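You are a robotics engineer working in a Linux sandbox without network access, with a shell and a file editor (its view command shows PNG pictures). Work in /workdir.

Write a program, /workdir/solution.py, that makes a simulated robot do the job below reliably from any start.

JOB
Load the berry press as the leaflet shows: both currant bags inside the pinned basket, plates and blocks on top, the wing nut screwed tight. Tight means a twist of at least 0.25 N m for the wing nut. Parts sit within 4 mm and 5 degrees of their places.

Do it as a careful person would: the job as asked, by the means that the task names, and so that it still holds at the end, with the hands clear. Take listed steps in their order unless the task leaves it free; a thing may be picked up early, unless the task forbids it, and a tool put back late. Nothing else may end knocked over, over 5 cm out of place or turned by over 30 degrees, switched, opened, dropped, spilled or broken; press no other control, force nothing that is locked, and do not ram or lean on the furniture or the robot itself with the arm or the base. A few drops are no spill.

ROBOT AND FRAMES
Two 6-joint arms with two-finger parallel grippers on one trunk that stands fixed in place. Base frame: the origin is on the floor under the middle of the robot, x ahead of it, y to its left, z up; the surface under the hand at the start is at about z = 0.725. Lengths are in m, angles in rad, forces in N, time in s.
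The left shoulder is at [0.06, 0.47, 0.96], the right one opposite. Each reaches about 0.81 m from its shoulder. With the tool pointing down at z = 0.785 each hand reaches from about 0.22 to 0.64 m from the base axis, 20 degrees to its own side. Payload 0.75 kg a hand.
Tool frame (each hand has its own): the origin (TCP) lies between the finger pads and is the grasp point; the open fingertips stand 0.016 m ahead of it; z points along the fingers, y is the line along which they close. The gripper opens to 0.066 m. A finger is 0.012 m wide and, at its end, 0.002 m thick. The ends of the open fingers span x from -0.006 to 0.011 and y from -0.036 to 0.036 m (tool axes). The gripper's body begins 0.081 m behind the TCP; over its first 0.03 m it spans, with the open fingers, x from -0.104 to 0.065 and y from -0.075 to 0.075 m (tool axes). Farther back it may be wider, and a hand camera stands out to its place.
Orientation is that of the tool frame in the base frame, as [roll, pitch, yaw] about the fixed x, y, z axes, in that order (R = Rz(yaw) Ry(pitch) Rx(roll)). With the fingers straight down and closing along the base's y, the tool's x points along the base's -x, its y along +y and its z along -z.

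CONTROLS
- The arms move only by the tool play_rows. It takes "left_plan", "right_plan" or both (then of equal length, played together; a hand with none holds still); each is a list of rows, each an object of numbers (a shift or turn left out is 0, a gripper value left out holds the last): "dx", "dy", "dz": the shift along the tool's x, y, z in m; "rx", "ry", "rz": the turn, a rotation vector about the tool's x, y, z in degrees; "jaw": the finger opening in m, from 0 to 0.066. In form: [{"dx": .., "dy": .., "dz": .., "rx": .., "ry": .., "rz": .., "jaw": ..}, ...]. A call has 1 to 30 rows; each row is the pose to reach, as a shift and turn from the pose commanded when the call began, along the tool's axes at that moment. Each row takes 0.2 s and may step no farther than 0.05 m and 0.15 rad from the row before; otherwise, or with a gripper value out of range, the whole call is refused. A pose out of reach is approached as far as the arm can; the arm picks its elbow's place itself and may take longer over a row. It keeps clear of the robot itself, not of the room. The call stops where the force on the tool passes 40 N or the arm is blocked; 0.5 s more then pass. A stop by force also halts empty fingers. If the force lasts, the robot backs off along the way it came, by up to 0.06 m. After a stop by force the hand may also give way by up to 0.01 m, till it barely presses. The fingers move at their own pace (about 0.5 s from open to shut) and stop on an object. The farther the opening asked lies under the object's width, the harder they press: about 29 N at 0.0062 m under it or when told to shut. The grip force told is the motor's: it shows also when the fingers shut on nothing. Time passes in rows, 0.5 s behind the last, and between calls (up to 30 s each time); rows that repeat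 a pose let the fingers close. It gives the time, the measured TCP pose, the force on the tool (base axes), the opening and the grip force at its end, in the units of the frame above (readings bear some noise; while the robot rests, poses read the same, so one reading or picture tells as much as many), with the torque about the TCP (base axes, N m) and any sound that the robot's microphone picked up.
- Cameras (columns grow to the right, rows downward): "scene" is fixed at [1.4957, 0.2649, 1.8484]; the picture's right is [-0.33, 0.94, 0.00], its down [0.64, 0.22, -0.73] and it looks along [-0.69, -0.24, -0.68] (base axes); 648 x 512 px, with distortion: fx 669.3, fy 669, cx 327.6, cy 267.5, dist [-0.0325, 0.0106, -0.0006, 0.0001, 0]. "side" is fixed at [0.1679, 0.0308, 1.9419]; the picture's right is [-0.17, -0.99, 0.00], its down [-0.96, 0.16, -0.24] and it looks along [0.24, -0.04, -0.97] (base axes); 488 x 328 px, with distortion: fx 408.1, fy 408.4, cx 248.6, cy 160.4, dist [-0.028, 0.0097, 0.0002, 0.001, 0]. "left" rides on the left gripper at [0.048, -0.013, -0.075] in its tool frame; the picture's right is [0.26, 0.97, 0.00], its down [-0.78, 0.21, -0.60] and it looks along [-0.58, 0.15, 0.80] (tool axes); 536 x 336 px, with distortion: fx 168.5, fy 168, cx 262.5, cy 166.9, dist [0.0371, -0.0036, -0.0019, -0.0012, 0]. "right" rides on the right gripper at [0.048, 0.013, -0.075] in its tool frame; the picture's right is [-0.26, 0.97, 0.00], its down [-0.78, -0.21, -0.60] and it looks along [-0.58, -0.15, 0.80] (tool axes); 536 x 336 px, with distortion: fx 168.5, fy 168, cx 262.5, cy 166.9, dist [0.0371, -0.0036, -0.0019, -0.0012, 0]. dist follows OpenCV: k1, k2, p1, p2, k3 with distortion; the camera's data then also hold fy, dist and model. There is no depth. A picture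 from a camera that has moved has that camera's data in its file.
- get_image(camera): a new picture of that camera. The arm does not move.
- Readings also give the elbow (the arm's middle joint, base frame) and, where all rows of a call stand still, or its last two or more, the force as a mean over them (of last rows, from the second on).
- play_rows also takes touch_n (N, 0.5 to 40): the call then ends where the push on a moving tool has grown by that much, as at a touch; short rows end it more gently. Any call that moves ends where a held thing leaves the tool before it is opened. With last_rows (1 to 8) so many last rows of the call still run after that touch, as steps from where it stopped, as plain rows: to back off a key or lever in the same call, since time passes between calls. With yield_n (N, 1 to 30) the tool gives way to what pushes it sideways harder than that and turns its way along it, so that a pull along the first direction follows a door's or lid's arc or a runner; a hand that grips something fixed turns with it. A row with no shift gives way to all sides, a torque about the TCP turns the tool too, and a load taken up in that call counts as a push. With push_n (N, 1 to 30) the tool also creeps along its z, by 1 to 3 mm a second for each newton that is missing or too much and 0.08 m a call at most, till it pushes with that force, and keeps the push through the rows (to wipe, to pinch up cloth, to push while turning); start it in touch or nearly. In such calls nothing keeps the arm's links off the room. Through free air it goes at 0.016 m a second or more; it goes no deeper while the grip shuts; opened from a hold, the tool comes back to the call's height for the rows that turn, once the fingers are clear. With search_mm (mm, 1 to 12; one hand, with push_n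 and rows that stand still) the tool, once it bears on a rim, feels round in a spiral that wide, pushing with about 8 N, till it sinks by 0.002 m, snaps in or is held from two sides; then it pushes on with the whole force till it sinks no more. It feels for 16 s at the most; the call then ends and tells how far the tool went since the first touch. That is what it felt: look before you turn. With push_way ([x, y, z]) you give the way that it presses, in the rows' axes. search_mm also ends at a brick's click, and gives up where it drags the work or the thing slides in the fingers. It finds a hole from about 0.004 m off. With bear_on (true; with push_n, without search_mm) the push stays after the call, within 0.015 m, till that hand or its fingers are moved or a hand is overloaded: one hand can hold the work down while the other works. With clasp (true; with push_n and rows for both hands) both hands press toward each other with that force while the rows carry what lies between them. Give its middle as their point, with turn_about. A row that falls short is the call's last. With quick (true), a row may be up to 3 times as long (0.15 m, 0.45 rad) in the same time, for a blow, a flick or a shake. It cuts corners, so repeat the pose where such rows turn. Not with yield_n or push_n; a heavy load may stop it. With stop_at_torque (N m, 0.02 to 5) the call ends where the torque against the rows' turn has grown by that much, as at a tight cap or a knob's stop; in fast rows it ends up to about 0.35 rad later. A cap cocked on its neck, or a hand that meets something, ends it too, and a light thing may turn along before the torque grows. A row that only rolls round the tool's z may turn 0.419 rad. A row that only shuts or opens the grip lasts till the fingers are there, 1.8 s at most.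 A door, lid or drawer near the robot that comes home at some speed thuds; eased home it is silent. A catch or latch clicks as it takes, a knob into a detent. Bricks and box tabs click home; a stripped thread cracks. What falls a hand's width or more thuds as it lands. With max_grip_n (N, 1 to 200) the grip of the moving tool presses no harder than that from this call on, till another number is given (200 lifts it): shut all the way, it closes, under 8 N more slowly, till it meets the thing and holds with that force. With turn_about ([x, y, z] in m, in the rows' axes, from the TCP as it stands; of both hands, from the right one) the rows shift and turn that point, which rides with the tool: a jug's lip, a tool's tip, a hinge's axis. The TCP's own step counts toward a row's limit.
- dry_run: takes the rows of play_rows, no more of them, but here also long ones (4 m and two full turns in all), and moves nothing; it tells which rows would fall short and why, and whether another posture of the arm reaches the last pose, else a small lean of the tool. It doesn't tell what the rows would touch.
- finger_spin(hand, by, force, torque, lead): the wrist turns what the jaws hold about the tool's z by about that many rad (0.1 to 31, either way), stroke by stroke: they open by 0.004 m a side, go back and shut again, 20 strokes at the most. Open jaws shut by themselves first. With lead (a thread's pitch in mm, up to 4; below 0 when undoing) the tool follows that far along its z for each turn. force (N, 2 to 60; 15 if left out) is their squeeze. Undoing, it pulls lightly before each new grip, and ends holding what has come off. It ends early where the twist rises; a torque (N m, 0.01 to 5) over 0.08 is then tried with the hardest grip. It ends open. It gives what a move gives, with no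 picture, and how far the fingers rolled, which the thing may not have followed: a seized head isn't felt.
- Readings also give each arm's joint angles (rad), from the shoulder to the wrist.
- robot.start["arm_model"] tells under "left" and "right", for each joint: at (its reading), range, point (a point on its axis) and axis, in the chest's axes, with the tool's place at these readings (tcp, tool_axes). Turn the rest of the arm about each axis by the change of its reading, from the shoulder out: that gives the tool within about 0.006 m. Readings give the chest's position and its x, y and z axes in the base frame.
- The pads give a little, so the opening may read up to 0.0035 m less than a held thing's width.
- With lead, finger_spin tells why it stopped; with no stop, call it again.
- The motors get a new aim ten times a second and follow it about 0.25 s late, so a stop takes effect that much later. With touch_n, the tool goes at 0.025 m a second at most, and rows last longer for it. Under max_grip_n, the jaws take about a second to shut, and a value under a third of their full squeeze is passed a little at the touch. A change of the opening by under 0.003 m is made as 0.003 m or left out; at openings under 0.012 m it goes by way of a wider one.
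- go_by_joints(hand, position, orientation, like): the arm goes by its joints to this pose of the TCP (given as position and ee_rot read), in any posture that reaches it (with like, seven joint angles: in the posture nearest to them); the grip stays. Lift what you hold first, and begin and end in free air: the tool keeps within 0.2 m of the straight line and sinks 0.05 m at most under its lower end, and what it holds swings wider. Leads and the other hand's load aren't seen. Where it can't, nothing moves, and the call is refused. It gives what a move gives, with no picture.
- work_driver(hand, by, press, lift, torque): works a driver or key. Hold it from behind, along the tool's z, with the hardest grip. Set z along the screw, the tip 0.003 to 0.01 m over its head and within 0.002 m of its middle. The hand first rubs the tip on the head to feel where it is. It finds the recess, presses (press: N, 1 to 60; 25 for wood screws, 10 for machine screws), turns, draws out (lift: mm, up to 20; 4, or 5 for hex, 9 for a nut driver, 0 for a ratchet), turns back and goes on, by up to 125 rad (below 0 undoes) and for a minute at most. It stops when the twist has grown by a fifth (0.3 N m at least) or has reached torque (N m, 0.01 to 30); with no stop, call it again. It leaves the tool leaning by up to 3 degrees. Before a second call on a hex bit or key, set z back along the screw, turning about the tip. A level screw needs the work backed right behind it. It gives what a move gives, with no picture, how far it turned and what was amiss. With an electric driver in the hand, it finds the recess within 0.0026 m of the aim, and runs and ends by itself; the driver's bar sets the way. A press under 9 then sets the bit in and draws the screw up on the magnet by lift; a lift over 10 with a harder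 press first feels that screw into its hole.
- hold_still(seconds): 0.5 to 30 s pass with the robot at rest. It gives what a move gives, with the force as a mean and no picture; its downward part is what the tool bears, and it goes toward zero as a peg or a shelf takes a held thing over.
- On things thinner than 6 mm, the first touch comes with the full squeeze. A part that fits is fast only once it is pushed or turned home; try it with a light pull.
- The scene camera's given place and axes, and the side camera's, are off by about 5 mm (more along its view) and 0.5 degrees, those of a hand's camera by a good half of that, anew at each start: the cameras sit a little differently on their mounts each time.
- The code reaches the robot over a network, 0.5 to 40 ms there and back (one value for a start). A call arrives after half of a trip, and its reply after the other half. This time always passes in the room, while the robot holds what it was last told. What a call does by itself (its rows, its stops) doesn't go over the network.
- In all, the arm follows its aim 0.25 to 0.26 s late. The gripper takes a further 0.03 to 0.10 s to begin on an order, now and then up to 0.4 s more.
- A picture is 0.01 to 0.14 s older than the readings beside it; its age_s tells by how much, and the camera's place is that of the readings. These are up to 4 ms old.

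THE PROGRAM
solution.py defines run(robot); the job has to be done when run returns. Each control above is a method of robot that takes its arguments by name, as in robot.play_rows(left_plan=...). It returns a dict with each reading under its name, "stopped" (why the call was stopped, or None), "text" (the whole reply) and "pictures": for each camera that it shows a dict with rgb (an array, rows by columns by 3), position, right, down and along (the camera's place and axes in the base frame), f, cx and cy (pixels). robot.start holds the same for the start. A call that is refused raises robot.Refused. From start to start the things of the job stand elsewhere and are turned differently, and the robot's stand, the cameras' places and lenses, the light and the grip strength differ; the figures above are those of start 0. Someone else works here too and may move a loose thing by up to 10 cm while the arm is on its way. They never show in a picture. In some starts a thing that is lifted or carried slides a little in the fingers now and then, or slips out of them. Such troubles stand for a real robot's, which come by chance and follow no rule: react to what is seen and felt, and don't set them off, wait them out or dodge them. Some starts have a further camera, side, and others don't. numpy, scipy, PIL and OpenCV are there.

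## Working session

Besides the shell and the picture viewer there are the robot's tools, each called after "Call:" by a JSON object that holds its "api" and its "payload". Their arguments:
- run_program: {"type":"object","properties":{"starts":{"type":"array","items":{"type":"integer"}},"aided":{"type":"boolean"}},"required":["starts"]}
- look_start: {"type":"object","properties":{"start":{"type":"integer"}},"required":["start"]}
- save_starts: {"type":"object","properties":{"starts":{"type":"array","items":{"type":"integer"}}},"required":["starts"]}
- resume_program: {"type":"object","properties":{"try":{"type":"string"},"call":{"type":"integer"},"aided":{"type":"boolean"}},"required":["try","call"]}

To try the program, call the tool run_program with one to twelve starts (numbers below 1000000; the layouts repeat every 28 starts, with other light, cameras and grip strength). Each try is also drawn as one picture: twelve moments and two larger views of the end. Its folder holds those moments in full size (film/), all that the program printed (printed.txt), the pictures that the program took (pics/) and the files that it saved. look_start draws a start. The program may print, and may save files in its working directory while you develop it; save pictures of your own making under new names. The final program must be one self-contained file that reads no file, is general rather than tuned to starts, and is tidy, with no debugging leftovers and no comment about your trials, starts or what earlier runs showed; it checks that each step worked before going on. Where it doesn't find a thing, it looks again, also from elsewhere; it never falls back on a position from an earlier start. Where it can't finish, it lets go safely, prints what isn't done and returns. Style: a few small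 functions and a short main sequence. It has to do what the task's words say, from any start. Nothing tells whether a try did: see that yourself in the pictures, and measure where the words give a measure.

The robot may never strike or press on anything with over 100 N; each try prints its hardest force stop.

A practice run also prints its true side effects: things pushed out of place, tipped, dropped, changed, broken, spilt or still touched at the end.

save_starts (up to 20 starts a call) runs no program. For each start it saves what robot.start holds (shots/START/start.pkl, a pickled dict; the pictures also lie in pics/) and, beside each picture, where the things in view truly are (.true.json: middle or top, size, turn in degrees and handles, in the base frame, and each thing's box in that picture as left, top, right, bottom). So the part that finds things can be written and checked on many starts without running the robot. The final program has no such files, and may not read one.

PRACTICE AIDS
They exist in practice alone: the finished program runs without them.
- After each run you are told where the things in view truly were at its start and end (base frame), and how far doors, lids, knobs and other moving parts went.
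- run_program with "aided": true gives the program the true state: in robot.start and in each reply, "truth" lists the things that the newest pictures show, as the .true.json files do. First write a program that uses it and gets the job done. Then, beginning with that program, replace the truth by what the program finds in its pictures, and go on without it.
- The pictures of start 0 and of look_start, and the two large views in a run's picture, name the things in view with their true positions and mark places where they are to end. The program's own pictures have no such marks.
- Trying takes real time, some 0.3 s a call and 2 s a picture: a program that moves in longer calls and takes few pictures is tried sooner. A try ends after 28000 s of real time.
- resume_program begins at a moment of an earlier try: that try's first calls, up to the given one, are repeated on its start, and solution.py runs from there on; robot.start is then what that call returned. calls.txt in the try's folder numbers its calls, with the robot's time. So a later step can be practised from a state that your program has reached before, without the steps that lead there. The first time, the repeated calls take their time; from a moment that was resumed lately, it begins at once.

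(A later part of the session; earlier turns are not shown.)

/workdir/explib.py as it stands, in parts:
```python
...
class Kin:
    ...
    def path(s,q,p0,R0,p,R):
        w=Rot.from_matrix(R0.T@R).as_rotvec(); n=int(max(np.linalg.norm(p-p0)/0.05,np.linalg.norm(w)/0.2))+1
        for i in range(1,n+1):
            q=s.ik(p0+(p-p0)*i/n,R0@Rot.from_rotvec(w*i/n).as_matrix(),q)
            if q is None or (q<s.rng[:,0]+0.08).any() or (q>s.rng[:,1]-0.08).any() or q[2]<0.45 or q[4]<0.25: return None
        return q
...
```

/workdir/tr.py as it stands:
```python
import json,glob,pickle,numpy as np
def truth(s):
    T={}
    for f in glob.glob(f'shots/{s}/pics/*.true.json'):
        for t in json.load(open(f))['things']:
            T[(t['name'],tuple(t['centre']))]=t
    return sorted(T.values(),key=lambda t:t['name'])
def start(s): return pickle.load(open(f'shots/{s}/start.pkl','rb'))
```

```bash
cd /workdir; cat src/e_arm.py src/f_plan.py src/g_grasp.py
```

```text
# ---------------------------------------------------------------- arms

def eased(rows):
    """Shares of a way that takes about that many rows at full pace, and begins and ends gently."""
    t = np.linspace(0, 1, int(1.5 * rows) + 3)[1:]
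    return np.sin(t * np.pi / 2) ** 2


def straight(start, end, pace=0.03):
    step = gap(end, start)
    return [nudge(start, step * t) for t in eased(max(norm(step[:3]) / pace, norm(step[3:]) / 0.1))]


class Arm:
    """One arm: kinematics, and moves that make up for the friction in its joints."""

    LOWEST = np.array([-2.0, -0.3, 0.33, -2.2, 0.25, -2.95])
    HIGHEST = np.array([2.0, 2.2, 2.5, 2.2, 2.1, 2.95])
    LAG = np.array([[-.13, .25, -.8, -.2, -.2, -.2], [.13, 2.3, .15, .2, .2, .2]]) * DEG
    LAG_RANGE = np.array([.25, 1.5, 1.2, .4, .7, .3]) * DEG

    def __init__(self, robot, name):
        model = robot.start["arm_model"][name]
        shoulder, elbow, wrist = np.array(model["point"])[[1, 3, 5]]
        self.robot, self.name = robot, name
        self.side = np.sign(shoulder[1])
        self.shoulder = shoulder + robot.start["chest position"]
        self.upper, self.fore, self.hand = norm([elbow - shoulder, wrist - elbow, model["tcp"] - wrist], axis=1)
        self.lag = self.LAG.copy()
        self.jaw = OPEN
        self.errors = np.zeros(12)  # Offsets of the six joints, and a nudge of the tool for all else.
        self.mounts, self.mount, self.grey = [], None, np.full(3, 140, "f4")
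        self.load = self.in_hand = None
        self.note(robot.start)
        self.sent = self.read

    @property
    def true(self):
        """Where the tool really is, as far as the pictures tell."""
        return self.reached(self.joints(self.read))

    def picture(self):
        """Takes a picture. The first few also serve to find out how the camera sits on the hand."""
        view = View(self.robot.get_image(camera=self.name)["pictures"][self.name], self.grey)
        self.grey = view.grey
        if len(self.mounts) < 7:
            self.mounts.append(camera_mount(copy(view), self.read, self.width))
            self.mount = nudge(self.mounts[0], np.median([gap(m, self.mounts[0]) for m in self.mounts], 0))
        return view

    def joints(self, T):
        """Azimuth, lift, elbow bend, forearm roll, wrist pitch and spin for tool poses."""
        a, b = self.upper, self.fore
        wrist = T[..., :3, 3] - self.hand * T[..., :3, 2] - self.shoulder
        far = norm(wrist, axis=-1)
        azimuth = np.arctan2(wrist[..., 1], wrist[..., 0])
        bend = np.arccos(((far ** 2 - a * a - b * b) / (2 * a * b)).clip(-1, 1))
        lift = np.arcsin(wrist[..., 2] / far) + np.arctan2(b * np.sin(bend), a + b * np.cos(bend))
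        forearm = Rotation.from_euler("ZY", np.stack([azimuth, bend - lift], -1)).inv().as_matrix()
        G = forearm @ T[..., :3, :3] @ rot((0, -np.pi / 2, 0))
        return np.stack([azimuth, lift, bend, np.arctan2(G[..., 1, 0], -G[..., 2, 0]),
                         np.arccos(G[..., 0, 0].clip(-1, 1)), np.arctan2(G[..., 0, 1], G[..., 0, 2])], -1)

    def tool(self, q):
        azimuth = rot((0, 0, q[0]))
        forearm = azimuth @ rot((0, q[2] - q[1], 0))
        R = forearm @ Rotation.from_euler("XYX", q[3:]).as_matrix() @ rot((0, np.pi / 2, 0))
        elbow = self.shoulder + self.upper * azimuth @ [np.cos(q[1]), 0, np.sin(q[1])]
        return pose(elbow + self.fore * forearm[:, 0] + self.hand * R[:, 2], R)

    def reached(self, readings):
        return nudge(self.tool(readings + self.errors[:6]), self.errors[6:])

    def readings(self, T):
        """What the joints read with the tool at these true poses, or as near to them as it reaches."""
        return self.joints(self.within_reach(nudge(T, -self.errors[6:]))) - self.errors[:6]

    def sway(self, T):
        """How each of the errors nudges the tool at a pose."""
        q = self.joints(T)
        return np.c_[np.transpose([gap(self.tool(q + 1e-5 * e), self.tool(q)) / 1e-5 for e in np.eye(6)]), np.eye(6)]

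    def within_reach(self, T):
        """Draws poses in toward the shoulder where the elbow would be nearly straight."""
        wrist = T[..., :3, 3] - self.hand * T[..., :3, 2] - self.shoulder
        longest = (self.upper + self.fore) * np.cos(self.LOWEST[2] / 2)
        share = np.sqrt(longest ** 2 - wrist[..., 2:] ** 2) / norm(wrist[..., :2], axis=-1, keepdims=True)
        T = T.copy()
        T[..., :2, 3] -= wrist[..., :2] * (1 - share).clip(0)
        return T

    def margin(self, T):
        """How far (rad) the joints stay from their limits with the tool at these true poses."""
        q = self.joints(T) - self.errors[:6]
        return np.minimum(q - self.LOWEST, self.HIGHEST - q).min(-1)

    def note(self, reply):
        rotation = Rotation.from_euler("xyz", reply[self.name + "_ee_rot"]).as_matrix()
        self.read = pose(reply[self.name + "_position"], rotation)
        self.width = reply[self.name + "_width"]
        self.reply = reply

    def jump(self, T):
        """Goes to a pose by the joints, which also makes the commanded pose known."""
        angles = Rotation.from_matrix(T[:3, :3]).as_euler("xyz")
        self.note(self.robot.go_by_joints(hand=self.name, position=T[:3, 3].tolist(), orientation=angles.tolist()))
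        self.sent = T

    def play(self, aims):
        """Commands these poses one after the other, in rows short enough for the robot."""
        poses = [self.sent]
        for aim in aims:
            last, step = poses[-1], gap(aim, poses[-1])
            count = int(max(norm(step[:3]) / 0.048, norm(step[3:]) / 0.145)) + 1
            poses += [nudge(last, step * (k + 1) / count) for k in range(count)]
        for first in range(1, len(poses), 30):
            steps = [gap(inv(self.sent) @ T, np.eye(4)) / spread(1000, 1) for T in poses[first:first + 30]]
            rows = [dict(zip(("dx", "dy", "dz", "rx", "ry", "rz"), step.tolist()), jaw=self.jaw) for step in steps]
            self.note(self.robot.play_rows(**{self.name + "_plan": rows}))
            self.sent = poses[first + len(rows) - 1]
            if self.reply["stopped"]:
                self.sent = self.read
                raise Trouble(f"the {self.name} arm was stopped: {self.reply['stopped']}")

    def follow(self, path, free=True):
        """Leads the tool through poses. Each joint is commanded ahead by its lag for the way that it moves.

        In free air, what is left of the error corrects these lags.
        """
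        at, aim, way, aims = self.joints(self.read), self.joints(self.sent), np.full(6, -1), []
        for q in self.readings(np.array(path)):
            moves = np.abs(q - at) > 0.05 * DEG
            way = np.where(moves, q > at, way)
            aim = np.where(moves, q + self.lag[way, range(6)], aim)
            at = np.where(moves, q, at)
            aims.append(self.tool(aim))
        self.play(aims + aims[-1:])
        if free:
            moved = np.flatnonzero(way >= 0)
            self.lag[way[moved], moved] += 0.5 * (at - self.joints(self.read))[moved]
            self.lag = self.lag.clip(self.LAG - self.LAG_RANGE, self.LAG + self.LAG_RANGE)

    def line(self, goal, pace=0.02, free=True):
        self.follow(straight(self.true, goal, pace), free)

    def grip(self, opening):
        self.jaw = float(np.clip(opening, 0, OPEN))
        self.play([self.sent] * 3)


# ---------------------------------------------------------------- ways through the room

# Boxes round the hand in the tool frame: hand camera, rail, camera bracket, wrist.
HAND = Mesh.cover(MM * np.concatenate([box(28, 71, -30, 30, -92, -55), box(-41, 41, -79, 79, -116, -65),
                                       box(-119, -30, -27, 27, -142, -85), box(-45, 45, -41, 41, -240, -110)]), .012)
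FINGER_SKIN = Mesh.cover(FINGERS[1].quads, .005)
PAD = np.array([3.4, 0, 11]) * MM


def hand_points(opening):
    finger = FINGER_SKIN + [0, opening / 2, 0]
    return np.concatenate([HAND, finger, finger * [1, -1, 1]])


class Terrain:
    """The height of what stands on and round the table, seen from above."""

    CELL, CORNER = .0015, np.array([0, -.75])

    def __init__(self, world, without=()):
        self.heights, self.widened = np.full((700, 1000), TABLE - .003, "f4"), {}
        self.heights[:int(.18 / self.CELL)] = .835  # The robot's platform.
        self.heights[:, int(1.42 / self.CELL):] = 2  # The wall on the left.
        for thing in world.known():
            if thing not in without:
                points = apply(thing.T, thing.mesh.skin)
                np.maximum.at(self.heights, self.cells(points), points[:, 2].astype("f4"))

    def cells(self, points):
        index = ((points[..., :2] - self.CORNER) / self.CELL).astype(int)
        return index[..., 0].clip(0, 699), index[..., 1].clip(0, 999)

    def room(self, tools, points, margin):
        """How far points of the hand, at these poses, stay above everything within a margin round them."""
        if margin not in self.widened:
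            disk = cv2.getStructuringElement(cv2.MORPH_ELLIPSE, (2 * round(margin / self.CELL) + 1,) * 2)
            self.widened[margin] = cv2.dilate(self.heights, disk)
        points = apply(tools, points)
        return (points[..., 2] - self.widened[margin][self.cells(points)]).min(-1)


def route(world, arm, goal):
    """Tool poses that lead to the goal: straight up as far as need be, across, and straight down."""
    start, terrain = arm.true, Terrain(world, [arm.load])
    points = [hand_points(arm.jaw), hand_points(arm.width)] + ([apply(arm.in_hand, arm.load.mesh.cloud)] if arm.load else [])
    for height in np.arange(min(start[2, 3], goal[2, 3]), TABLE + .36, .02):
        first, last = ends = [shift(z=max(height - T[2, 3], 0)) @ T for T in (start, goal)]
        a, b = arm.readings(np.array(ends))
        rows = max(np.abs(b - a).max() / .11, norm((last - first)[:3, 3]) / .035)
        across = [arm.reached(a + (b - a) * t) for t in eased(rows)]
        if terrain.room(np.array([first] + across), np.concatenate(points), .025).min() > .02:
            break
    return straight(start, first) + across + straight(last, goal)


def travel(world, arm, goal):
    for other in world.arms:
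        if other is not arm and norm((other.true - home(other))[:3, 3]) > .05:
            other.follow(route(world, other, home(other)))
    arm.follow(route(world, arm, goal))


def home(arm):
    return shift(.28, .44 * arm.side, TABLE + .3) @ DOWN


def strain(arm, tools):
    """A cost for the arm's posture at tool poses; infinite out of reach."""
    margin = arm.margin(tools)
    return np.where(margin > .03, (1 - margin / .3).clip(0) ** 2, np.inf)


def view_of(world, point, distance, arms=None, yaw=0.0):
    """Takes the best placed arm to where its camera looks down on a point, turned by about yaw, and looks."""
    angles = DEG * np.array(list(product(range(-90, 91, 30), range(-40, 21, 10), range(-30, 31, 15))))
    tools = np.tile(np.eye(4), (len(angles), 1, 1))
    tools[:, :3, :3] = Rotation.from_euler("ZYX", angles + [yaw, 0, 0]).as_matrix()
    tools = pose(point) @ tools @ DOWN @ shift(x=-.01, z=-distance)
    costs = (angles ** 2 * [.3, 3, 3]).sum(1) + (.03 - Terrain(world).room(tools, hand_points(OPEN), .025)).clip(0) * 1e3
    arms = arms or world.arms
    costs = np.array([costs + strain(arm, tools) for arm in arms])
    which, k = np.unravel_index(costs.argmin(), costs.shape)
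    if costs[which, k] > 10:
        return view_of(world, point, distance + .04, arms, yaw) if distance < .35 else None
    arms[which].jaw = OPEN
    travel(world, arms[which], tools[k])
    return arms[which]


# ---------------------------------------------------------------- grasps

# tool is a pose in the thing's frame. Rough grasps serve only to shift a thing on the table.
Grasp = namedtuple("Grasp", "tool width cost rough")
Option = namedtuple("Option", "cost arm grasp where spare")
Move = namedtuple("Move", "cost thing arm grasp spare where seat")
NO_MOVE, RELAY_COST = Move(np.inf, *[None] * 6), 1.5


def grasps(width, contacts, leans=range(-45, 46, 5), skews=(0,), rough=False):
    """Contacts are x, y, z (mm), the turn of the closing line from the thing's y (degrees), and a cost."""
    return [Grasp(pose(np.array(point) * MM) @ turn(z=(yaw + flip) * DEG) @ DOWN @ turn(y=lean * DEG)
                  @ turn(x=skew * DEG) @ pose(-PAD), width * MM, cost + (skew / 12) ** 2, rough or skew != 0)
            for *point, yaw, cost in contacts for flip in (0, 180) for lean in leans for skew in skews]


def on_arc(radius, height, angles, cost):
    return [(-radius * np.sin(a * DEG), radius * np.cos(a * DEG), height, a, (a / cost) ** 2) for a in angles]


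SKEWED = dict(leans=range(-40, 41, 20), skews=(-24, -16, -8, 8, 16, 24))
HALF_GRASPS = grasps(8, on_arc(61, 86, np.arange(-3, 4) * 15.2, 35))
GRASPS = dict(
    bag=grasps(43, [(x, 31 - x * x / 220, 55, -x / 2, (x / 20) ** 2) for x in range(-24, 25, 6)])
    + grasps(43, [(0, 31, 52, 0, 0)], **SKEWED),
    black=HALF_GRASPS,
    green=HALF_GRASPS,
    plate=grasps(14, [(x, 29, 22, 0, (x / 30) ** 2) for x in range(-30, 31, 6)])
    + grasps(18, [(0, 29, 35, 90, 1)], rough=True) + grasps(14, [(0, 29, 25, 0, 0)], **SKEWED),
    block=grasps(22, [(0, y, 17, 90, (y / 30) ** 2) for y in range(-30, 31, 6)])
    + grasps(22, [(0, 0, 17, 90, 0)], **SKEWED),
    nut=grasps(31, [(0, 0, 25, a, (a / 60) ** 2) for a in (-30, -15, 0, 15, 30)])
    + grasps(31, [(0, 0, 27, 0, 0)], **SKEWED),
    pin=grasps(16, [(0, 0, 52, 90, 0)], [0, -15, -30, -45, -49, -53, -57, -61, -65])
    + grasps(16, [(0, 0, 51, 90, 0)], [*range(-130, -49, 10), *range(50, 131, 10)], range(-18, 19, 6), True)
    + grasps(6, [(0, 0, z, 90, 1) for z in (22, 32)], [*range(-120, -59, 15), *range(60, 121, 15)], rough=True))
SPARE, TIGHT_SPARE = 16 * MM, 5 * MM


def posture_cost(arm, tools):
    return strain(arm, tools) + .5 * (np.arccos(-tools[..., 2, 2].clip(-1, 1)) / (40 * DEG)) ** 2


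def crowding(terrain, tools, opening):
    """A cost for how near the hand comes to things on its way down to tool poses."""
    points = hand_points(opening)
    return np.select([terrain.room(tools, points, margin) < least for margin, least in
                      ((.0015, 0), (.003, .001), (.0045, .002), (.0075, .003))], [np.inf, 1.5, .6, .2], 0)


def options(world, thing, poses, taking, usable=None):
    """The ways to take a thing from these poses, or to seat it at them; the cheapest first."""
    terrain, found = Terrain(world, [thing]), []
    usable = [g for g in usable or GRASPS[thing.kind] if taking or not g.rough]
    for width, group in groupby(usable, attrgetter("width")):
        group = list(group)
        for T, arm, spare in product(poses, world.arms, (SPARE, SPARE / 2) if taking else (TIGHT_SPARE,)):
            tools = T @ np.array([g.tool for g in group])
            costs = posture_cost(arm, tools) + strain(arm, shift(z=.04) @ tools) + .8 * (spare == SPARE / 2)
            within = np.flatnonzero(costs < np.inf)
            costs[within] += crowding(terrain, tools[within], width + spare)
            found += [Option(cost + g.cost / 2, arm, g, T, spare) for cost, g in zip(costs, group) if cost < np.inf]
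    return sorted(found, key=attrgetter("cost"))


def free_spots(world, thing, keep_out):
    """Poses of rest on the table with room all round."""
    others = np.concatenate([keep_out] + [apply(t.T, t.mesh.cloud)[:, :2] for t in world.known() if t is not thing])
    tree, rest, grid = cKDTree(others), resting(thing.kind)[0], table_grid(.03)[..., :2].reshape(-1, 2)
    poses = np.array([flat(*spot, yaw * DEG) @ rest for spot in grid[tree.query(grid)[0] > .03] for yaw in range(0, 360, 20)])
    points = apply(poses, thing.mesh.cloud[::len(thing.mesh.cloud) // 80])[..., :2]
    low, high = world.extent
    inside = ((points > low) & (points < high)).all((1, 2))
    return poses[inside][tree.query(points[inside], distance_upper_bound=.02)[0].min(1) > .02]


def stopover(world, thing, picks, places=(), keep_out=np.empty((0, 2))):
    """The best move to a free spot of the table from which one of the places can be served."""
    if not picks:
        return NO_MOVE
    spots, terrain = free_spots(world, thing, keep_out), Terrain(world, [thing])
    legs = [varied(ends) for ends in (picks, places) if ends]
    costs = [np.array([o.cost + posture_cost(o.arm, spots @ o.grasp.tool) for o in ends]) for ends in legs]
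    total = sum(c.min(0) for c in costs) + 3 * norm(spots[:, :2, 3] - thing.T[:2, 3], axis=1)
    moves = [NO_MOVE]
    for k in np.argsort(total)[:200]:
        ends = [ends[c[:, k].argmin()] for ends, c in zip(legs, costs)]
        extra = sum(crowding(terrain, spots[k] @ o.grasp.tool, o.grasp.width + SPARE) for o in ends)
        moves.append(Move(total[k] + extra, thing, ends[0].arm, ends[0].grasp, ends[0].spare, spots[k], None))
    return min(moves, key=attrgetter("cost"))


def varied(found):
    """The best few options of each arm, each grasp once."""
    best = {(o.arm, id(o.grasp)): o for o in found[::-1]}
    ranked = sorted(best.values(), key=attrgetter("cost"))
    return [o for arm in {o.arm for o in ranked} for o in [o for o in ranked if o.arm is arm][:10]]


def plan(world, thing, seats):
    """The best next move of a thing toward one of the seats, each given as a function that tells its pose."""
    poses = [seat() for seat in seats]
    picks, places = options(world, thing, [thing.T], True), options(world, thing, poses, False)
    if not picks or not places:
        return NO_MOVE
    taking, seat_of = {(o.arm, id(o.grasp)): o for o in picks[::-1]}, dict(zip(map(id, poses), seats))
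    moves = [NO_MOVE] + [Move(pick.cost + o.cost, thing, o.arm, o.grasp, pick.spare, o.where, seat_of[id(o.where)])
                         for o in places if (pick := taking.get((o.arm, id(o.grasp))))]
    if min(move.cost for move in moves) > picks[0].cost + places[0].cost + RELAY_COST:
        move = stopover(world, thing, picks, places)
        moves.append(move._replace(cost=move.cost + RELAY_COST))
    return min(moves, key=attrgetter("cost"))
```

```bash
cd /workdir; cat src/h_move.py src/i_job.py src/k_run.py src/y_truth.py src/z_dbg.py; cat dev/lib.py dev/ed.py
```

```text
# ---------------------------------------------------------------- finding and carrying

SURVEY = ((.47, .03), (.27, .06), (.27, .38), (.42, .36), (.56, .38), (.7, .4), (.64, .14))
# The way into a seat, in mm: height over it, distance kept from the spindle, and how well to hit this point.
WAYS_IN = dict(bag=((90, 14, 5), (25, 3, 2), (11, 0, 1.2), (3, 0, 9)),
               black=((105, 3, 4), (79, 0, 1.2), (62, 0, 9), (42, 0, 9), (22, 0, 9), (8, 0, 1.5)),
               green=((110, 5, 3), (79, 0, 1.2), (62, 0, 9), (42, 0, 9), (22, 0, 9), (6, 0, 1)),
               pin=((60, 0, 2), (44, 0, 1), (33, 0, 9), (18, 0, 9), (6, 0, 9)),
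               plate=((60, 12, 4), (38, 2, 1.5), (31, 0, .8), (21, 0, 9), (8, 0, 1)),
               block=((35, 10, 4), (16, 1, 1.5), (9, 0, .7)),
               nut=((20, 0, 1.5), (4, 0, .6)))
ONTO_TABLE = ((30, 0, 9), (8, 0, 9))


def look_at(world, point, distance, arms=None, anew=(), yaw=0.0):
    arm = view_of(world, np.array(point), distance, arms, yaw)
    if arm:
        world.look(arm, anew)


def survey(world):
    for arm in world.arms:
        arm.jump(home(arm))
    for arm, (x, y) in product(world.arms, SURVEY):
        look_at(world, (x, y * arm.side, TABLE), .3, [arm])
    search(world)
    points = np.concatenate([apply(t.T, t.mesh.cloud)[:, :2] for t in world.known() if t.loose])
    world.extent = points.min(0), points.max(0)


def search(world):
    """Looks about until all places are known: first where something is suspected, then all over the table."""
    spots, seen = [(x, y, TABLE) for y in (.1, .3, .5, -.1, -.3, -.5) for x in (.25, .37, .49, .61, .73)], []
    while wanted := {t.kind for t in world.missing() if t.loose}:
        hints = [hint for hint in world.hints if hint.kind in wanted and not world.taken(hint.spot)
                 and all(norm(hint.spot - spot) > .03 for spot in seen)]
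        if hints and len(seen) < 15:
            seen.append(max(hints, key=attrgetter("weight")).spot)
            look_at(world, seen[-1], .2)
        elif spots:
            look_at(world, spots.pop(0), .25, yaw=.6 * (-1) ** len(spots))
        else:
            raise Trouble("not found: " + ", ".join(sorted(wanted)))
    world.hints.clear()


def inspect(world, thing):
    """Looks at a thing from near by, and makes sure of its pose."""
    look_at(world, thing.middle, .11 + thing.mesh.radius, anew=[thing])
    search(world)


def take(world, move):
    arm, thing, grasp = move.arm, move.thing, move.grasp
    arm.jaw = min(grasp.width + move.spare, OPEN)
    start = thing.T
    travel(world, arm, shift(z=.05) @ start @ grasp.tool)
    for height in (.018, 0):
        world.look(arm)
        if thing.T is None or (thing.fit or 0) < .6 * GOOD_FIT[thing.kind] or norm(gap(thing.T, start)[:3]) > .012:
            raise Trouble(f"the {thing.kind} is not where it was")
        arm.line(shift(z=height) @ thing.T @ grasp.tool, free=height > 0)
    if norm(gap(arm.true, thing.T @ grasp.tool)[:3]) > .006:
        raise Trouble(f"the fingers did not get round the {thing.kind}")
    arm.grip(0)
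    if not -.007 < arm.width - grasp.width < .005:
        raise Trouble(f"the {thing.kind} is not well between the fingers")
    arm.load, arm.in_hand = thing, inv(arm.true) @ thing.T


def lift(world, arm):
    arm.line(shift(z=.03) @ arm.true)
    world.loosen(arm.load, arm.load.T, spread(2, 4), arm.true)
    world.look(arm)


def lower(world, arm, goal, way):
    """Leads the load down to its goal, watching it. Tells whether it got there."""
    load, press = arm.load, world.known("press")[0]

    def tool(height, out):
        away = (apply(goal(), load.mesh.middle[None])[0] - press.T[:3, 3]) * [1, 1, 0]
        return pose(away / (norm(away) + 1e-9) * out * MM) @ shift(z=height * MM) @ goal() @ inv(arm.in_hand)

    def miss(*point):
        return apply(arm.true, load_points) - apply(tool(*point), load_points)

    travel(world, arm, tool(*way[0][:2]))
    world.look(arm)
    for *point, tolerance in way:
        for attempt in range(6):
            if attempt or point != [*way[0][:2]]:
                arm.line(tool(*point), .012, free=tolerance < 9)
                world.look(arm)
            load_points = apply(arm.in_hand, load.mesh.cloud[load.mesh.cloud[:, 2] < .004])
            error = miss(*point)
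            if tolerance == 9 and error[:, 2].mean() > .004:
                return False
            if norm(error[:, :2], axis=1).max() < tolerance * MM * (1 + attempt / 5):
                break
    arm.line(tool(-3, 0), .008, free=False)
    world.look(arm)
    return miss(0, 0)[:, 2].mean() < .003


def let_go(world, arm):
    """Opens the fingers as far as there is room, and draws the hand up."""
    thing, terrain = arm.load, Terrain(world, [arm.load])
    arm.load = None
    openings = [o for o in arm.width + MM * np.array([22, 17, 13, 10]) if terrain.room(arm.true, hand_points(o), .002) > 0]
    arm.grip(max(openings + [arm.width + .008, .014]))
    if thing:
        world.loosen(thing, thing.T, spread(1.5, 2))
    arm.line(shift(z=.05) @ arm.true, free=False)


def carry(world, move):
    """Takes a thing and sets it down, in its seat or on the table."""
    take(world, move)
    lift(world, move.arm)
    goal, way = (move.seat, WAYS_IN[move.thing.kind]) if move.seat else (lambda: move.where, ONTO_TABLE)
    if not any(lower(world, move.arm, goal, way) for _ in range(4)):
        raise Trouble(f"the {move.thing.kind} does not go down into its place")
    move.thing.loose = move.seat is None
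    let_go(world, move.arm)
    world.look(move.arm)


def recover(world):
    """After trouble: sets a load that is still held down on the table, and clears the hands."""
    for arm in world.arms:
        thing = arm.load
        if thing and thing.kind != "press" and arm.width > .003:
            held = Option(0, arm, Grasp(inv(arm.in_hand), arm.width, 0, True), None, TIGHT_SPARE)
            spot = stopover(world, thing, [held]).where
            if spot is not None:
                lower(world, arm, lambda: spot, ONTO_TABLE)
        if arm.true[2, 3] < TABLE + .25:
            let_go(world, arm)
        arm.load = None


# ---------------------------------------------------------------- the job

FLOOR, BAG_TOP, SPINDLE_TOP = TABLE + 33.6 * MM, TABLE + 106 * MM, TABLE + 175 * MM
SIDES = dict(bag=(0, 1), black=(0,), green=(1,), pin=(0, 1), plate=(0, 1), block=(0, 1), nut=(0,))
TURNS = dict(pin=range(0, 360, 20), block=(0, 180), nut=range(0, 360, 20))


def seat(world, kind, side, degrees=0):
    """Where a part belongs, going by the parts that are in place. Side 1 is the spout's."""
    placed, press, sign = world.placed, world.known("press")[0].T, 1 - 2 * side

    def point(name, x=0, y=0, z=0):
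        return apply(placed[name].T, MM * np.array([[x, y, z]]))[0]

    if kind in ("bag", "black"):
        T = flat(*press[:2, 3], heading(press) + side * np.pi, FLOOR)
    elif kind == "green":
        T = flat(*point(("black", 0), z=80)[:2], heading(placed["black", 0].T) + np.pi, FLOOR)
    elif kind == "pin":
        eye = (point(("black", 0), 77 * sign, z=84) + 2 * point(("green", 1), -77 * sign, z=98)) / 3
        T = flat(*eye[:2], heading(press), FLOOR + 57.7 * MM)
    elif kind == "plate":
        half = (("black", 0), ("green", 1))[side]
        T = flat(*point(half, y=.3, z=90)[:2], heading(placed[half].T), BAG_TOP)
    elif kind == "block":
        a, b = point(("plate", 0), 21 * sign, 29, 27.6), point(("plate", 1), -21 * sign, 29, 27.6)
        T = flat(*(a + b)[:2] / 2, np.arctan2(b[0] - a[0], a[1] - b[1]), (a + b)[2] / 2)
    else:
        T = flat(*press[:2, 3], heading(press), SPINDLE_TOP)
    return T @ turn(z=degrees * DEG)


def best_move(world, things):
    kind = things[0].kind
    seats = [partial(seat, world, kind, side, degrees) for side in SIDES[kind] if (kind, side) not in world.placed
             for degrees in TURNS.get(kind, (0,))]
    move = min((plan(world, thing, seats) for thing in things), key=attrgetter("cost"))
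    if move.thing is None:
        raise Trouble(f"no way to bring the {kind} to its place")
    return move


def install(world, kind):
    """One try to bring a part of this kind into a free place, or to where it can be taken there. Tells if it sits."""
    search(world)
    thing = best_move(world, [t for t in world.known(kind) if t not in world.placed.values()]).thing
    inspect(world, thing)
    move = best_move(world, [thing])
    carry(world, move)
    if move.seat:
        world.placed[kind, move.seat.args[2]] = thing
    return move.seat is not None


def persist(world, step, *arguments):
    for _ in range(8):
        try:
            if step(world, *arguments):
                return
        except Trouble as trouble:
            print("Trying again:", trouble)
            recover(world)
    raise Trouble(f"gave up on: {step.__name__} {' '.join(arguments)}")


def in_the_way(world, spot):
    """The things that the press would meet on its way to a spot, and points that cover this way."""
    press = world.known("press")[0]
    outline = apply(press.T, press.mesh.cloud[::25])[:, :2]
    swept = np.concatenate([outline + (spot - press.T[:2, 3]) * t for t in np.linspace(.2, 1, 6)])
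    tree = cKDTree(swept)
    return [t for t in world.known() if t is not press
            and tree.query(apply(t.T, t.mesh.cloud[::5])[:, :2], distance_upper_bound=.02)[0].min() < .014], swept


def best_spot(world):
    """Where the press should stand for both arms to work on it, weighed against the effort of getting it there."""
    here = world.known("press")[0].T[:2, 3]

    def cost(spot):
        far = np.array([norm(spot - arm.shoulder[:2]) for arm in world.arms])
        effort = 0
        if spot is not here:
            blockers = in_the_way(world, spot)[0]
            effort = .7 + 4 * norm(spot - here) + sum(1 if t.kind in GRASPS else np.inf for t in blockers)
        return (((far - .58).clip(0) / .045) ** 2).sum() + (max(far.min() - .575, 0) / .02) ** 2 + effort

    nearest = max(world.extent[0][0] + .065, .37)
    return min([here] + [np.array([nearest + x, y]) for x in np.arange(0, .12, .02) for y in np.arange(-.1, .09, .02)], key=cost)


def drag(world, press, spot):
    """Pinches the tray's rim and pulls the press along the table."""
    way = inv(press.T)[:2, :2] @ (spot - press.T[:2, 3])
    angle = np.arctan2(-way[0], way[1]) / DEG
    rim = [(x, y, z, a, ((a - angle) / 8) ** 2) for x, y, z, a, _ in on_arc(98, 43, angle + np.arange(-15, 16, 5), 1)]
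    picks = options(world, press, [press.T], True, grasps(4, rim, range(-40, 41, 10), (-16, -8, 0, 8, 16)))
    ahead = shift(*spot - press.T[:2, 3]) @ press.T
    pick = min(picks, key=lambda o: o.cost + posture_cost(o.arm, ahead @ o.grasp.tool), default=None)
    if pick is None:
        raise Trouble("the press is out of reach")
    arm = pick.arm
    take(world, Move(0, press, arm, pick.grasp, pick.spare, None, None))
    height, arm.load, lead = arm.true[2, 3], None, 0
    for _ in range(25):
        before, rest = press.T, spot - press.T[:2, 3]
        if norm(rest) < .012 or arm.width < .0005:
            break
        goal = shift(*rest / norm(rest) * (min(norm(rest), .02) + lead), height - arm.true[2, 3]) @ arm.true
        start = arm.true
        arm.line(goal, .01, free=False)
        lead = min(norm((goal - arm.true)[:2, 3]), .04)
        press.T = shift(*(arm.true - start)[:2, 3]) @ before
        world.loosen(press, press.T, spread((4, 4, 0), (0, 0, 5)))
        world.look(arm)
    arm.line(arm.true, free=False)
    let_go(world, arm)


def fetch_press(world):
    """One step toward having the press where both arms reach it. Tells whether it is there."""
    search(world)
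    press = world.known("press")[0]
    inspect(world, press)
    spot = best_spot(world)
    if norm(spot - press.T[:2, 3]) < .02:
        return True
    blockers, swept = in_the_way(world, spot)
    if blockers:
        inspect(world, blockers[0])
        move = stopover(world, blockers[0], options(world, blockers[0], [blockers[0].T], True), keep_out=swept)
        if move.thing is None:
            raise Trouble(f"no room to put the {blockers[0].kind} aside")
        carry(world, move)
    else:
        drag(world, press, spot)
    return False


def job(world):
    survey(world)
    persist(world, fetch_press)
    for kind in SIDES:
        while any((kind, side) not in world.placed for side in SIDES[kind]):
            persist(world, install, kind)


def run(robot):
    world = World(robot, [Arm(robot, name) for name in ("left", "right")])
    try:
        job(world)
    except (Trouble, robot.Refused) as trouble:
        print("Not done:", trouble)
        recover(world)
    for arm in world.arms:
        travel(world, arm, home(arm))


NAME={'berry press':'press','black-banded basket half':'black','green-banded basket half':'green','currant bag':'bag','pressing plate':'plate','pressing block':'block','locking pin':'pin','wing nut':'nut','pin holder':'holder','leaflet':'leaflet'}
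def true_pose(t):
    k=NAME[t['name']]; yaw=t['yaw']*DEG
    if k=='pin': return flat(*t['centre'][:2],yaw,t['centre'][2])@turn(x=t.get('tilt',0)*DEG)@shift(z=-.031)
    if k=='leaflet': return flat(*t['centre'][:2],yaw+np.pi/2)@shift(x=-.094)
    return flat(*t['centre'][:2],yaw,t['foot_top_z'][0])@shift(y=-dict(press=-.0095,black=.027,green=.027,plate=.031,bag=.0315).get(k,0))
def true_things(truth):
    if isinstance(truth,dict): truth=truth.get('things',[])
    return [(NAME[t['name']],true_pose(t),t) for t in truth if t['name'] in NAME]
def overlay(view,bodies,z=2,want=None):
    im=cv2.resize((view.rgb[...,::-1]*120).clip(0,255).astype('u1'),None,fx=z,fy=z,interpolation=cv2.INTER_CUBIC)
    r=Render(view,bodies)
    for k in (range(len(bodies)) if want is None else want):
        for u in r.edges(k,3).uv: cv2.circle(im,tuple(int(x) for x in (u+.5)*z),1 if z>2.5 else 0,(0,255,0),-1)
    return im


# ================= development harness (not part of the final program)
import pickle, os, time, json, traceback, builtins
np.set_printoptions(suppress=True,precision=1,linewidth=200)
class D: calls=0; n=0; truth=None; pic=None; t0=time.time(); log=None
def L(*a):
    D.log=D.log or open('log.txt','a'); builtins.print(*a,file=D.log,flush=True)
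def print(*a): L('PRINT',*a); builtins.print(f'[{D.n}]',*a)
class Spy:
    def __init__(s,r): s.r=r; s.start=r.start; s.Refused=r.Refused
    def __getattr__(s,k):
        f=getattr(s.r,k)
        def g(**kw):
            o=f(**kw); D.calls+=1
            if k=='get_image': D.truth=o.get('truth'); D.pic=o['pictures'][kw['camera']]
            elif o.get('stopped'): L('STOP',k,o['stopped'])
            if k!='get_image' and any(w in o.get('text','').lower() for w in('thud','click','crack','sound')): L('SOUND',[l for l in o['text'].split('\n') if any(w in l.lower() for w in('thud','click','crack','sound'))])
            return o
        return g
def f6(e): return '('+' '.join(f'{x:.1f}' for x in e/spread(1,1))+')'
def terr(t):
    c=[gap(t.T,P) for k,P,_ in true_things(D.truth or []) if k==t.kind]
    return min(c,key=lambda e:norm(e[:3])) if c else None
_look=World.look
def look(self,arm,anew=()):
    pre=dict(state=freeze(self),arm=arm.name,anew=[self.things.index(t) for t in anew])
    v=_look(self,arm,anew); D.n+=1; os.makedirs('dbg',exist_ok=True)
    pre.update(pic=D.pic,truth=D.truth); pickle.dump(pre,open(f'dbg/{D.n:03d}.pkl','wb'))
    cv2.imwrite(f'dbg/{D.n:03d}.jpg',overlay(v,self.bodies(arm,self.known()),2)[:620])
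    s=' '.join(f"{'*' if t is arm.load else ''}{t.kind[:3]}:{t.fit:.2f}" for t in self.known() if t.fit is not None and (t.clear or t is arm.load or norm((t.middle-arm.true[:3,3])[:2])<.08))
    L(f'{D.n:3d} c{D.calls} {time.time()-D.t0:.0f}s {arm.name[0]}',((arm.true[:3,3]-[0,0,TABLE])*1000).round().astype(int),f'w{arm.width*1000:.1f}',s,
      *(['hand',f6(gap(arm.in_hand,D.hand0))] if arm.load and hasattr(D,'hand0') else []),*(['goal',f6(gap(arm.load.T,D.goal()))] if arm.load and getattr(D,'goal',None) else []))
    return v
World.look=look
def freeze(w):
    return dict(P=w.P.copy(),hints=[tuple(h) for h in w.hints],extent=w.extent,placed={k:w.things.index(t) for k,t in w.placed.items()},calls=D.calls,n=D.n,
      things=[{k:copy(v) for k,v in vars(t).items() if k!='mesh'} for t in w.things],
      arms=[{k:(w.things.index(v) if k=='load' and v else copy(v)) for k,v in vars(a).items() if k not in('robot','reply')} for a in w.arms])
def thaw(w,s):
    w.P,w.extent,w.hints=s['P'],s['extent'],[Hint(*h) for h in s['hints']]; w.placed={k:w.things[i] for k,i in s['placed'].items()}
    for t,d in zip(w.things,s['things']): vars(t).update(d)
    for a,d in zip(w.arms,s['arms']):
        vars(a).update(d); a.load=None if d['load'] is None else w.things[d['load']]
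def traced(name,say=None,save=False):
    f=globals().get(name)
    def g(*a,**k):
        if save: pickle.dump(freeze(a[0]),open(f'state_{D.calls}.pkl','wb'))
        L('>>',name,f'c{D.calls}',say(*a,**k) if say else ''); return f(*a,**k)
    g.__name__=name
    if f: globals()[name]=g
def say_move(w,m):
    D.hand0=inv(m.grasp.tool); D.goal=None; t=m.thing.T@m.grasp.tool
    return f"{m.thing.kind} {m.arm.name} cost {m.cost:.1f} seat {m.seat and m.seat.args[2:]} contact {apply(m.grasp.tool,PAD[None])[0]*1000} toolz {m.grasp.tool[:3,2].round(2).tolist()} spare {m.spare} rough {m.grasp.rough}"
def say_lower(w,a,goal,way): D.goal=goal; return ''
def report(w):
    P=[T for k,T,_ in true_things(D.truth or []) if k=='press']
    return ' '.join(f'{k[0]}{k[1]}:'+(f6(gap(inv(P[0])@min([T for kk,T,_ in true_things(D.truth) if kk==t.kind],key=lambda T:norm((T-t.T)[:3,3])),inv(w.things[0].T)@t.T)) if P and terr(t) is not None else '')+'est'+f6(gap(inv(w.things[0].T)@t.T,np.eye(4))) for k,t in list(w.placed.items())[-1:])
traced('install',lambda w,k:k+' | last '+report(w),True); traced('fetch_press',None,True); traced('tighten',lambda w:report(w),True); traced('take',say_move); traced('lower',say_lower); traced('let_go'); traced('drag',lambda w,p,s:(s*1000,p.T[:2,3]*1000)); traced('recover')
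_run,_survey=run,survey
RESUME=None
def survey(w):
    if RESUME:
        s=pickle.load(open(RESUME,'rb')); thaw(w,s); D.calls,D.n=s['calls'],s['n']
        for a in w.arms: a.note(w.robot.start) if a.name+'_position' in w.robot.start else None
    else: _survey(w); L('survey',*[t.kind+f6(terr(t)) for t in w.known() if terr(t) is not None])
def run(robot):
    try: _run(Spy(robot))
    except Exception: print(traceback.format_exc()[-900:])
    L('END',f'{time.time()-D.t0:.0f}s')
import sys,os,pickle,glob,time,json
sys.path[:0]=['/workdir','/workdir/dev']
_src=''.join(open(f).read() for f in sorted(glob.glob('/workdir/src/[a-k]_*.py')))
open('/tmp/sol_all.py','w').write(_src)
exec(compile(_src,'/tmp/sol_all.py','exec'))
exec(open('/workdir/src/y_truth.py').read())
from mont import mont
np.set_printoptions(suppress=True,precision=2,linewidth=170)
def layout(s):
    import tr
    TT=[(k,T) for k,T,_ in true_things(tr.truth(s%28))]; P=dict(TT)['press']
    if 'leaflet' not in dict(TT): TT.append(('leaflet',flat(P[0,3]+.17,P[1,3]-.02,0)))
    return TT
def draw_top(TT,label='',extra=(),sc=380):
    im=np.full((int(.66*sc),int(1.26*sc),3),255,'u1'); px=lambda p:(int(.63*sc-p[1]*sc),int(.66*sc-(p[0]-.15)*sc))
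    for k,T in TT:
        c=np.array(COLOURS[MATERIALS[SHAPES[k].material[0]]] if k not in('black','green') else COLOURS[k])[::-1]*130
        for p in apply(T,SHAPES[k].cloud[::2]): cv2.circle(im,px(p),0,c.tolist(),-1)
    for a in(1,-1): cv2.circle(im,px((.06,.47*a)),int(.58*sc),(255,150,0),1)
    for p in extra: cv2.circle(im,px(p),int(.1*sc),(0,0,255),1)
    cv2.putText(im,label,(5,20),0,.6,(0,0,0),2); cv2.rectangle(im,(0,0),(im.shape[1]-1,im.shape[0]-1),(0,0,0),1)
    return im
def sub(f,a,b,cnt=1):
    f=f if '/' in f else __import__('glob').glob('/workdir/src/'+f+'_*.py')[0]
    s=open(f).read(); assert a in s,(f,a); open(f,'w').write(s.replace(a,b,cnt))
def between(f,a,b,new):
    f=f if '/' in f else __import__('glob').glob('/workdir/src/'+f+'_*.py')[0]
    s=open(f).read(); i=s.index(a); j=s.index(b,i) if b else len(s); open(f,'w').write(s[:i]+new+s[j:])
```

```bash
cd /workdir; cat runs/015_start21/log.txt | cut -c1-200; ls runs/015_start21
```

```text
  1 c4 16s l [480 109 291] w66.0 gre:0.51 nut:0.64
  2 c6 31s l [281  62 299] w66.0 gre:0.50 hol:0.65 pla:0.68
  3 c8 41s l [276 380 304] w66.0 hol:0.68 nut:0.64 pin:0.60
  4 c10 45s l [431 363 299] w66.0 gre:0.52 nut:0.62
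  5 c12 51s l [569 379 299] w66.0 
  6 c14 56s l [606 400 277] w66.0 
  7 c16 60s l [565 187 286] w66.0 nut:0.62
  8 c19 72s r [ 478 -111  294] w66.0 pre:0.49 bag:0.63 pla:0.60 blo:0.77
  9 c21 82s r [280 -65 297] w66.0 pre:0.55 bag:0.68 blo:0.76 pin:0.65
 10 c23 88s r [ 280 -379  305] w66.0 bag:0.66 bag:0.71 pla:0.70 pla:0.65 blo:0.74 blo:0.75
 11 c25 92s r [ 430 -360  302] w66.0 bag:0.64 blo:0.71
 12 c27 96s r [ 571 -379  298] w66.0 bag:0.74
 13 c29 99s r [ 607 -401  276] w66.0 
 14 c31 103s r [ 567 -186  285] w66.0 bag:0.58 blo:0.72
 15 c34 109s l [396 188 209] w66.0 gre:0.55
 16 c36 116s l [260  91 248] w66.0 pre:0.62 bla:0.49 pin:0.67
 17 c38 120s l [378 105 248] w66.0 bla:0.57 gre:0.53 hol:0.71 nut:0.69 pin:0.65
 18 c40 124s l [461 119 247] w66.0 
 19 c42 128s l [547 136 238] w66.0 gre:0.59 nut:0.63
 20 c44 132s l [634 166 220] w66.0 
 21 c46 136s l [256 306 253] w66.0 hol:0.75
 22 c48 140s l [379 293 251] w66.0 gre:0.51 nut:0.64 pin:0.50
 23 c50 143s l [499 305 250] w66.0 nut:0.66
 24 c52 147s l [582 319 248] w66.0 
 25 c54 150s l [632 312 229] w66.0 
 26 c56 155s l [260 494 253] w66.0 
 27 c58 158s l [376 505 252] w66.0 nut:0.69
 28 c60 163s l [498 494 249] w66.0 
 29 c62 166s l [584 481 248] w66.0 
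 30 c64 169s l [667 465 237] w66.0 
 31 c67 176s r [257 -95 251] w66.0 pre:0.58 bag:0.56 pla:0.66 blo:0.77
 32 c69 179s r [ 378 -105  250] w66.0 pre:0.59 pla:0.63 blo:0.65
 33 c71 184s r [ 460 -115  248] w66.0 pin:0.54
 34 c73 188s r [ 546 -135  239] w66.0 blo:0.69
 35 c75 191s r [ 635 -166  222] w66.0 
 36 c77 196s r [ 259 -304  253] w66.0 bag:0.67 pla:0.69 blo:0.73
 37 c79 200s r [ 377 -295  251] w66.0 bag:0.62 pla:0.70 blo:0.73
 38 c81 204s r [ 499 -306  249] w66.0 bag:0.58 pla:0.58 blo:0.58
 39 c83 207s r [ 582 -318  248] w66.0 
 40 c85 211s r [ 632 -313  226] w66.0 
 41 c87 215s r [ 258 -494  254] w66.0 pla:0.63 blo:0.72
 42 c89 218s r [ 377 -505  253] w66.0 bag:0.60 blo:0.77
 43 c91 222s r [ 498 -496  249] w66.0 pla:0.73 blo:0.57
 44 c93 225s r [ 583 -481  246] w66.0 
 45 c96 230s r [ 658 -500  239] w66.0 bag:0.59
PRINT Not done: not found: pin
>> recover c96 
>> let_go c96 
END 234s
calls.txt
dbg
film
film.png
log.txt
pics
printed.txt
solution.py
```

```bash
cd /workdir; python - <<'E'
import sys; sys.path.insert(0,'dev')
import cv2,numpy as np
ims=[cv2.imread(f'runs/015_start21/dbg/{n:03d}.jpg') for n in (3,16,17,21)]
im=np.vstack([np.hstack(ims[:2]),np.hstack(ims[2:])]); cv2.imwrite('v/a.jpg',cv2.resize(im,None,fx=.9,fy=.9,interpolation=cv2.INTER_AREA))
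E
cat mont.py; cat dev/t_det.py
```

```text
import sys,cv2,numpy as np
def mont(files,out,cols,scale=1.0,label=True):
    ims=[cv2.imread(f) if isinstance(f,str) else f for f in files]
    ims=[cv2.resize(i,None,fx=scale,fy=scale,interpolation=cv2.INTER_CUBIC if scale>1 else cv2.INTER_AREA) for i in ims]
    h=max(i.shape[0] for i in ims);w=max(i.shape[1] for i in ims)
    rows=(len(ims)+cols-1)//cols
    M=np.zeros((rows*h,cols*w,3),np.uint8)
    for k,i in enumerate(ims):
        r,c=divmod(k,cols);M[r*h:r*h+i.shape[0],c*w:c*w+i.shape[1]]=i
        if label and isinstance(files[k],str): cv2.putText(M,files[k][-34:],(c*w+3,r*h+12),0,0.4,(0,255,255),1)
    cv2.imwrite(out,M)
if __name__=='__main__':
    mont(sys.argv[4:],sys.argv[1],int(sys.argv[2]),float(sys.argv[3]))
from lib import *
import tr
class Fake: pass
def test(run,verbose):
    log,start=pickle.load(open(run+'/survey.pkl','rb')); s=int(run.split('start')[1])
    rb=Fake(); rb.start=start; A={h:Arm(rb,h) for h in('left','right')}; W=World(rb,list(A.values()))
    TT=true_things(tr.truth(s%28))
    def trace(kind,T,score,gain):
        if T is None: return
        m=apply(T,SHAPES[kind].middle[None])[0]; d=min([(norm((apply(P,SHAPES[k].middle[None])[0]-m)[:2]),k) for k,P,_ in TT])
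        ok=d[1]==kind and d[0]<.035
        S.append((kind,ok,score))
        if (verbose and score>.25) or (score>GOOD_FIT.get(kind,.42) and not ok and kind!='leaflet'): print('   ',kind,m[:2],round(score,2),round(gain),'near',d[1],round(d[0]*1000))
    ident=W.identify
    def identify(*a):
        f=ident(*a); trace(f.kind,f.T,f.score,f.gain); return f
    W.identify=identify; ims=[]; t0=time.time()
    for h,a in A.items():
        L=[l for l in log if l['h']==h]
        ms=[camera_mount(View(l['pic'],a.grey),l['read'],l['width']) for l in L]
        a.mount=nudge(ms[0],np.median([gap(m,ms[0]) for m in ms],0))
        for l in L:
            a.read,a.width=l['read'],l['width']; a.picture=lambda:View(l['pic'],a.grey)
            v=W.look(a); ims.append(overlay(v,W.bodies(a,W.known()),1.2)[:280])
            if verbose==2:
                p=W.things[0]; print('PRESS',p.T is not None and gap(p.T,[P for k,P,_ in TT if k=='press'][0])/spread(1,1),np.sqrt(np.diag(W.P))[p.slot][:2]*1000,p.fit and round(p.fit,2),p.clear,a.errors[:6]/DEG,np.sqrt(np.diag(W.P))[a.slot][[0,3,4]]/DEG)
            if verbose: print(h,a.errors[:6]/DEG,[(t.kind,round(float(t.fit),2)) for t in W.known() if t.fit is not None])
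    out=[]
    for t in W.known():
        c=[(gap(t.T,P)/spread(1,1),k) for k,P,_ in TT if k==t.kind]
        if c: e=min(c,key=lambda c:norm(c[0][:3]))[0]; out.append(f'{t.kind}:{e[0]:.0f},{e[1]:.0f},{(e[5]+90)%180-90 if t.kind in("block","nut","holder") else e[5]:.0f}')
    print(run,'missing',[t.kind for t in W.missing()],' '.join(out),f'{time.time()-t0:.0f}s'); print('    hints',[(k,round(float(s),1),p[:2].round(2).tolist()) for s,k,p in sorted(W.hints,key=lambda h:-h[0]) if k in [t.kind for t in W.missing()] and not W.taken(p)][:5],'true',[(k,P[:2,3].round(2).tolist()) for k,P,_ in TT if k in [t.kind for t in W.missing()]])
    mont(ims,'v/a.png',3)
S=[]
for r in sys.argv[2:]: test(r,int(sys.argv[1]))
for k in COUNTS if len(sys.argv)>6 else (): print(k,'true',np.sort([s for a,o,s in S if a==k and o]),'false',np.sort([s for a,o,s in S if a==k and not o])[-4:])
```

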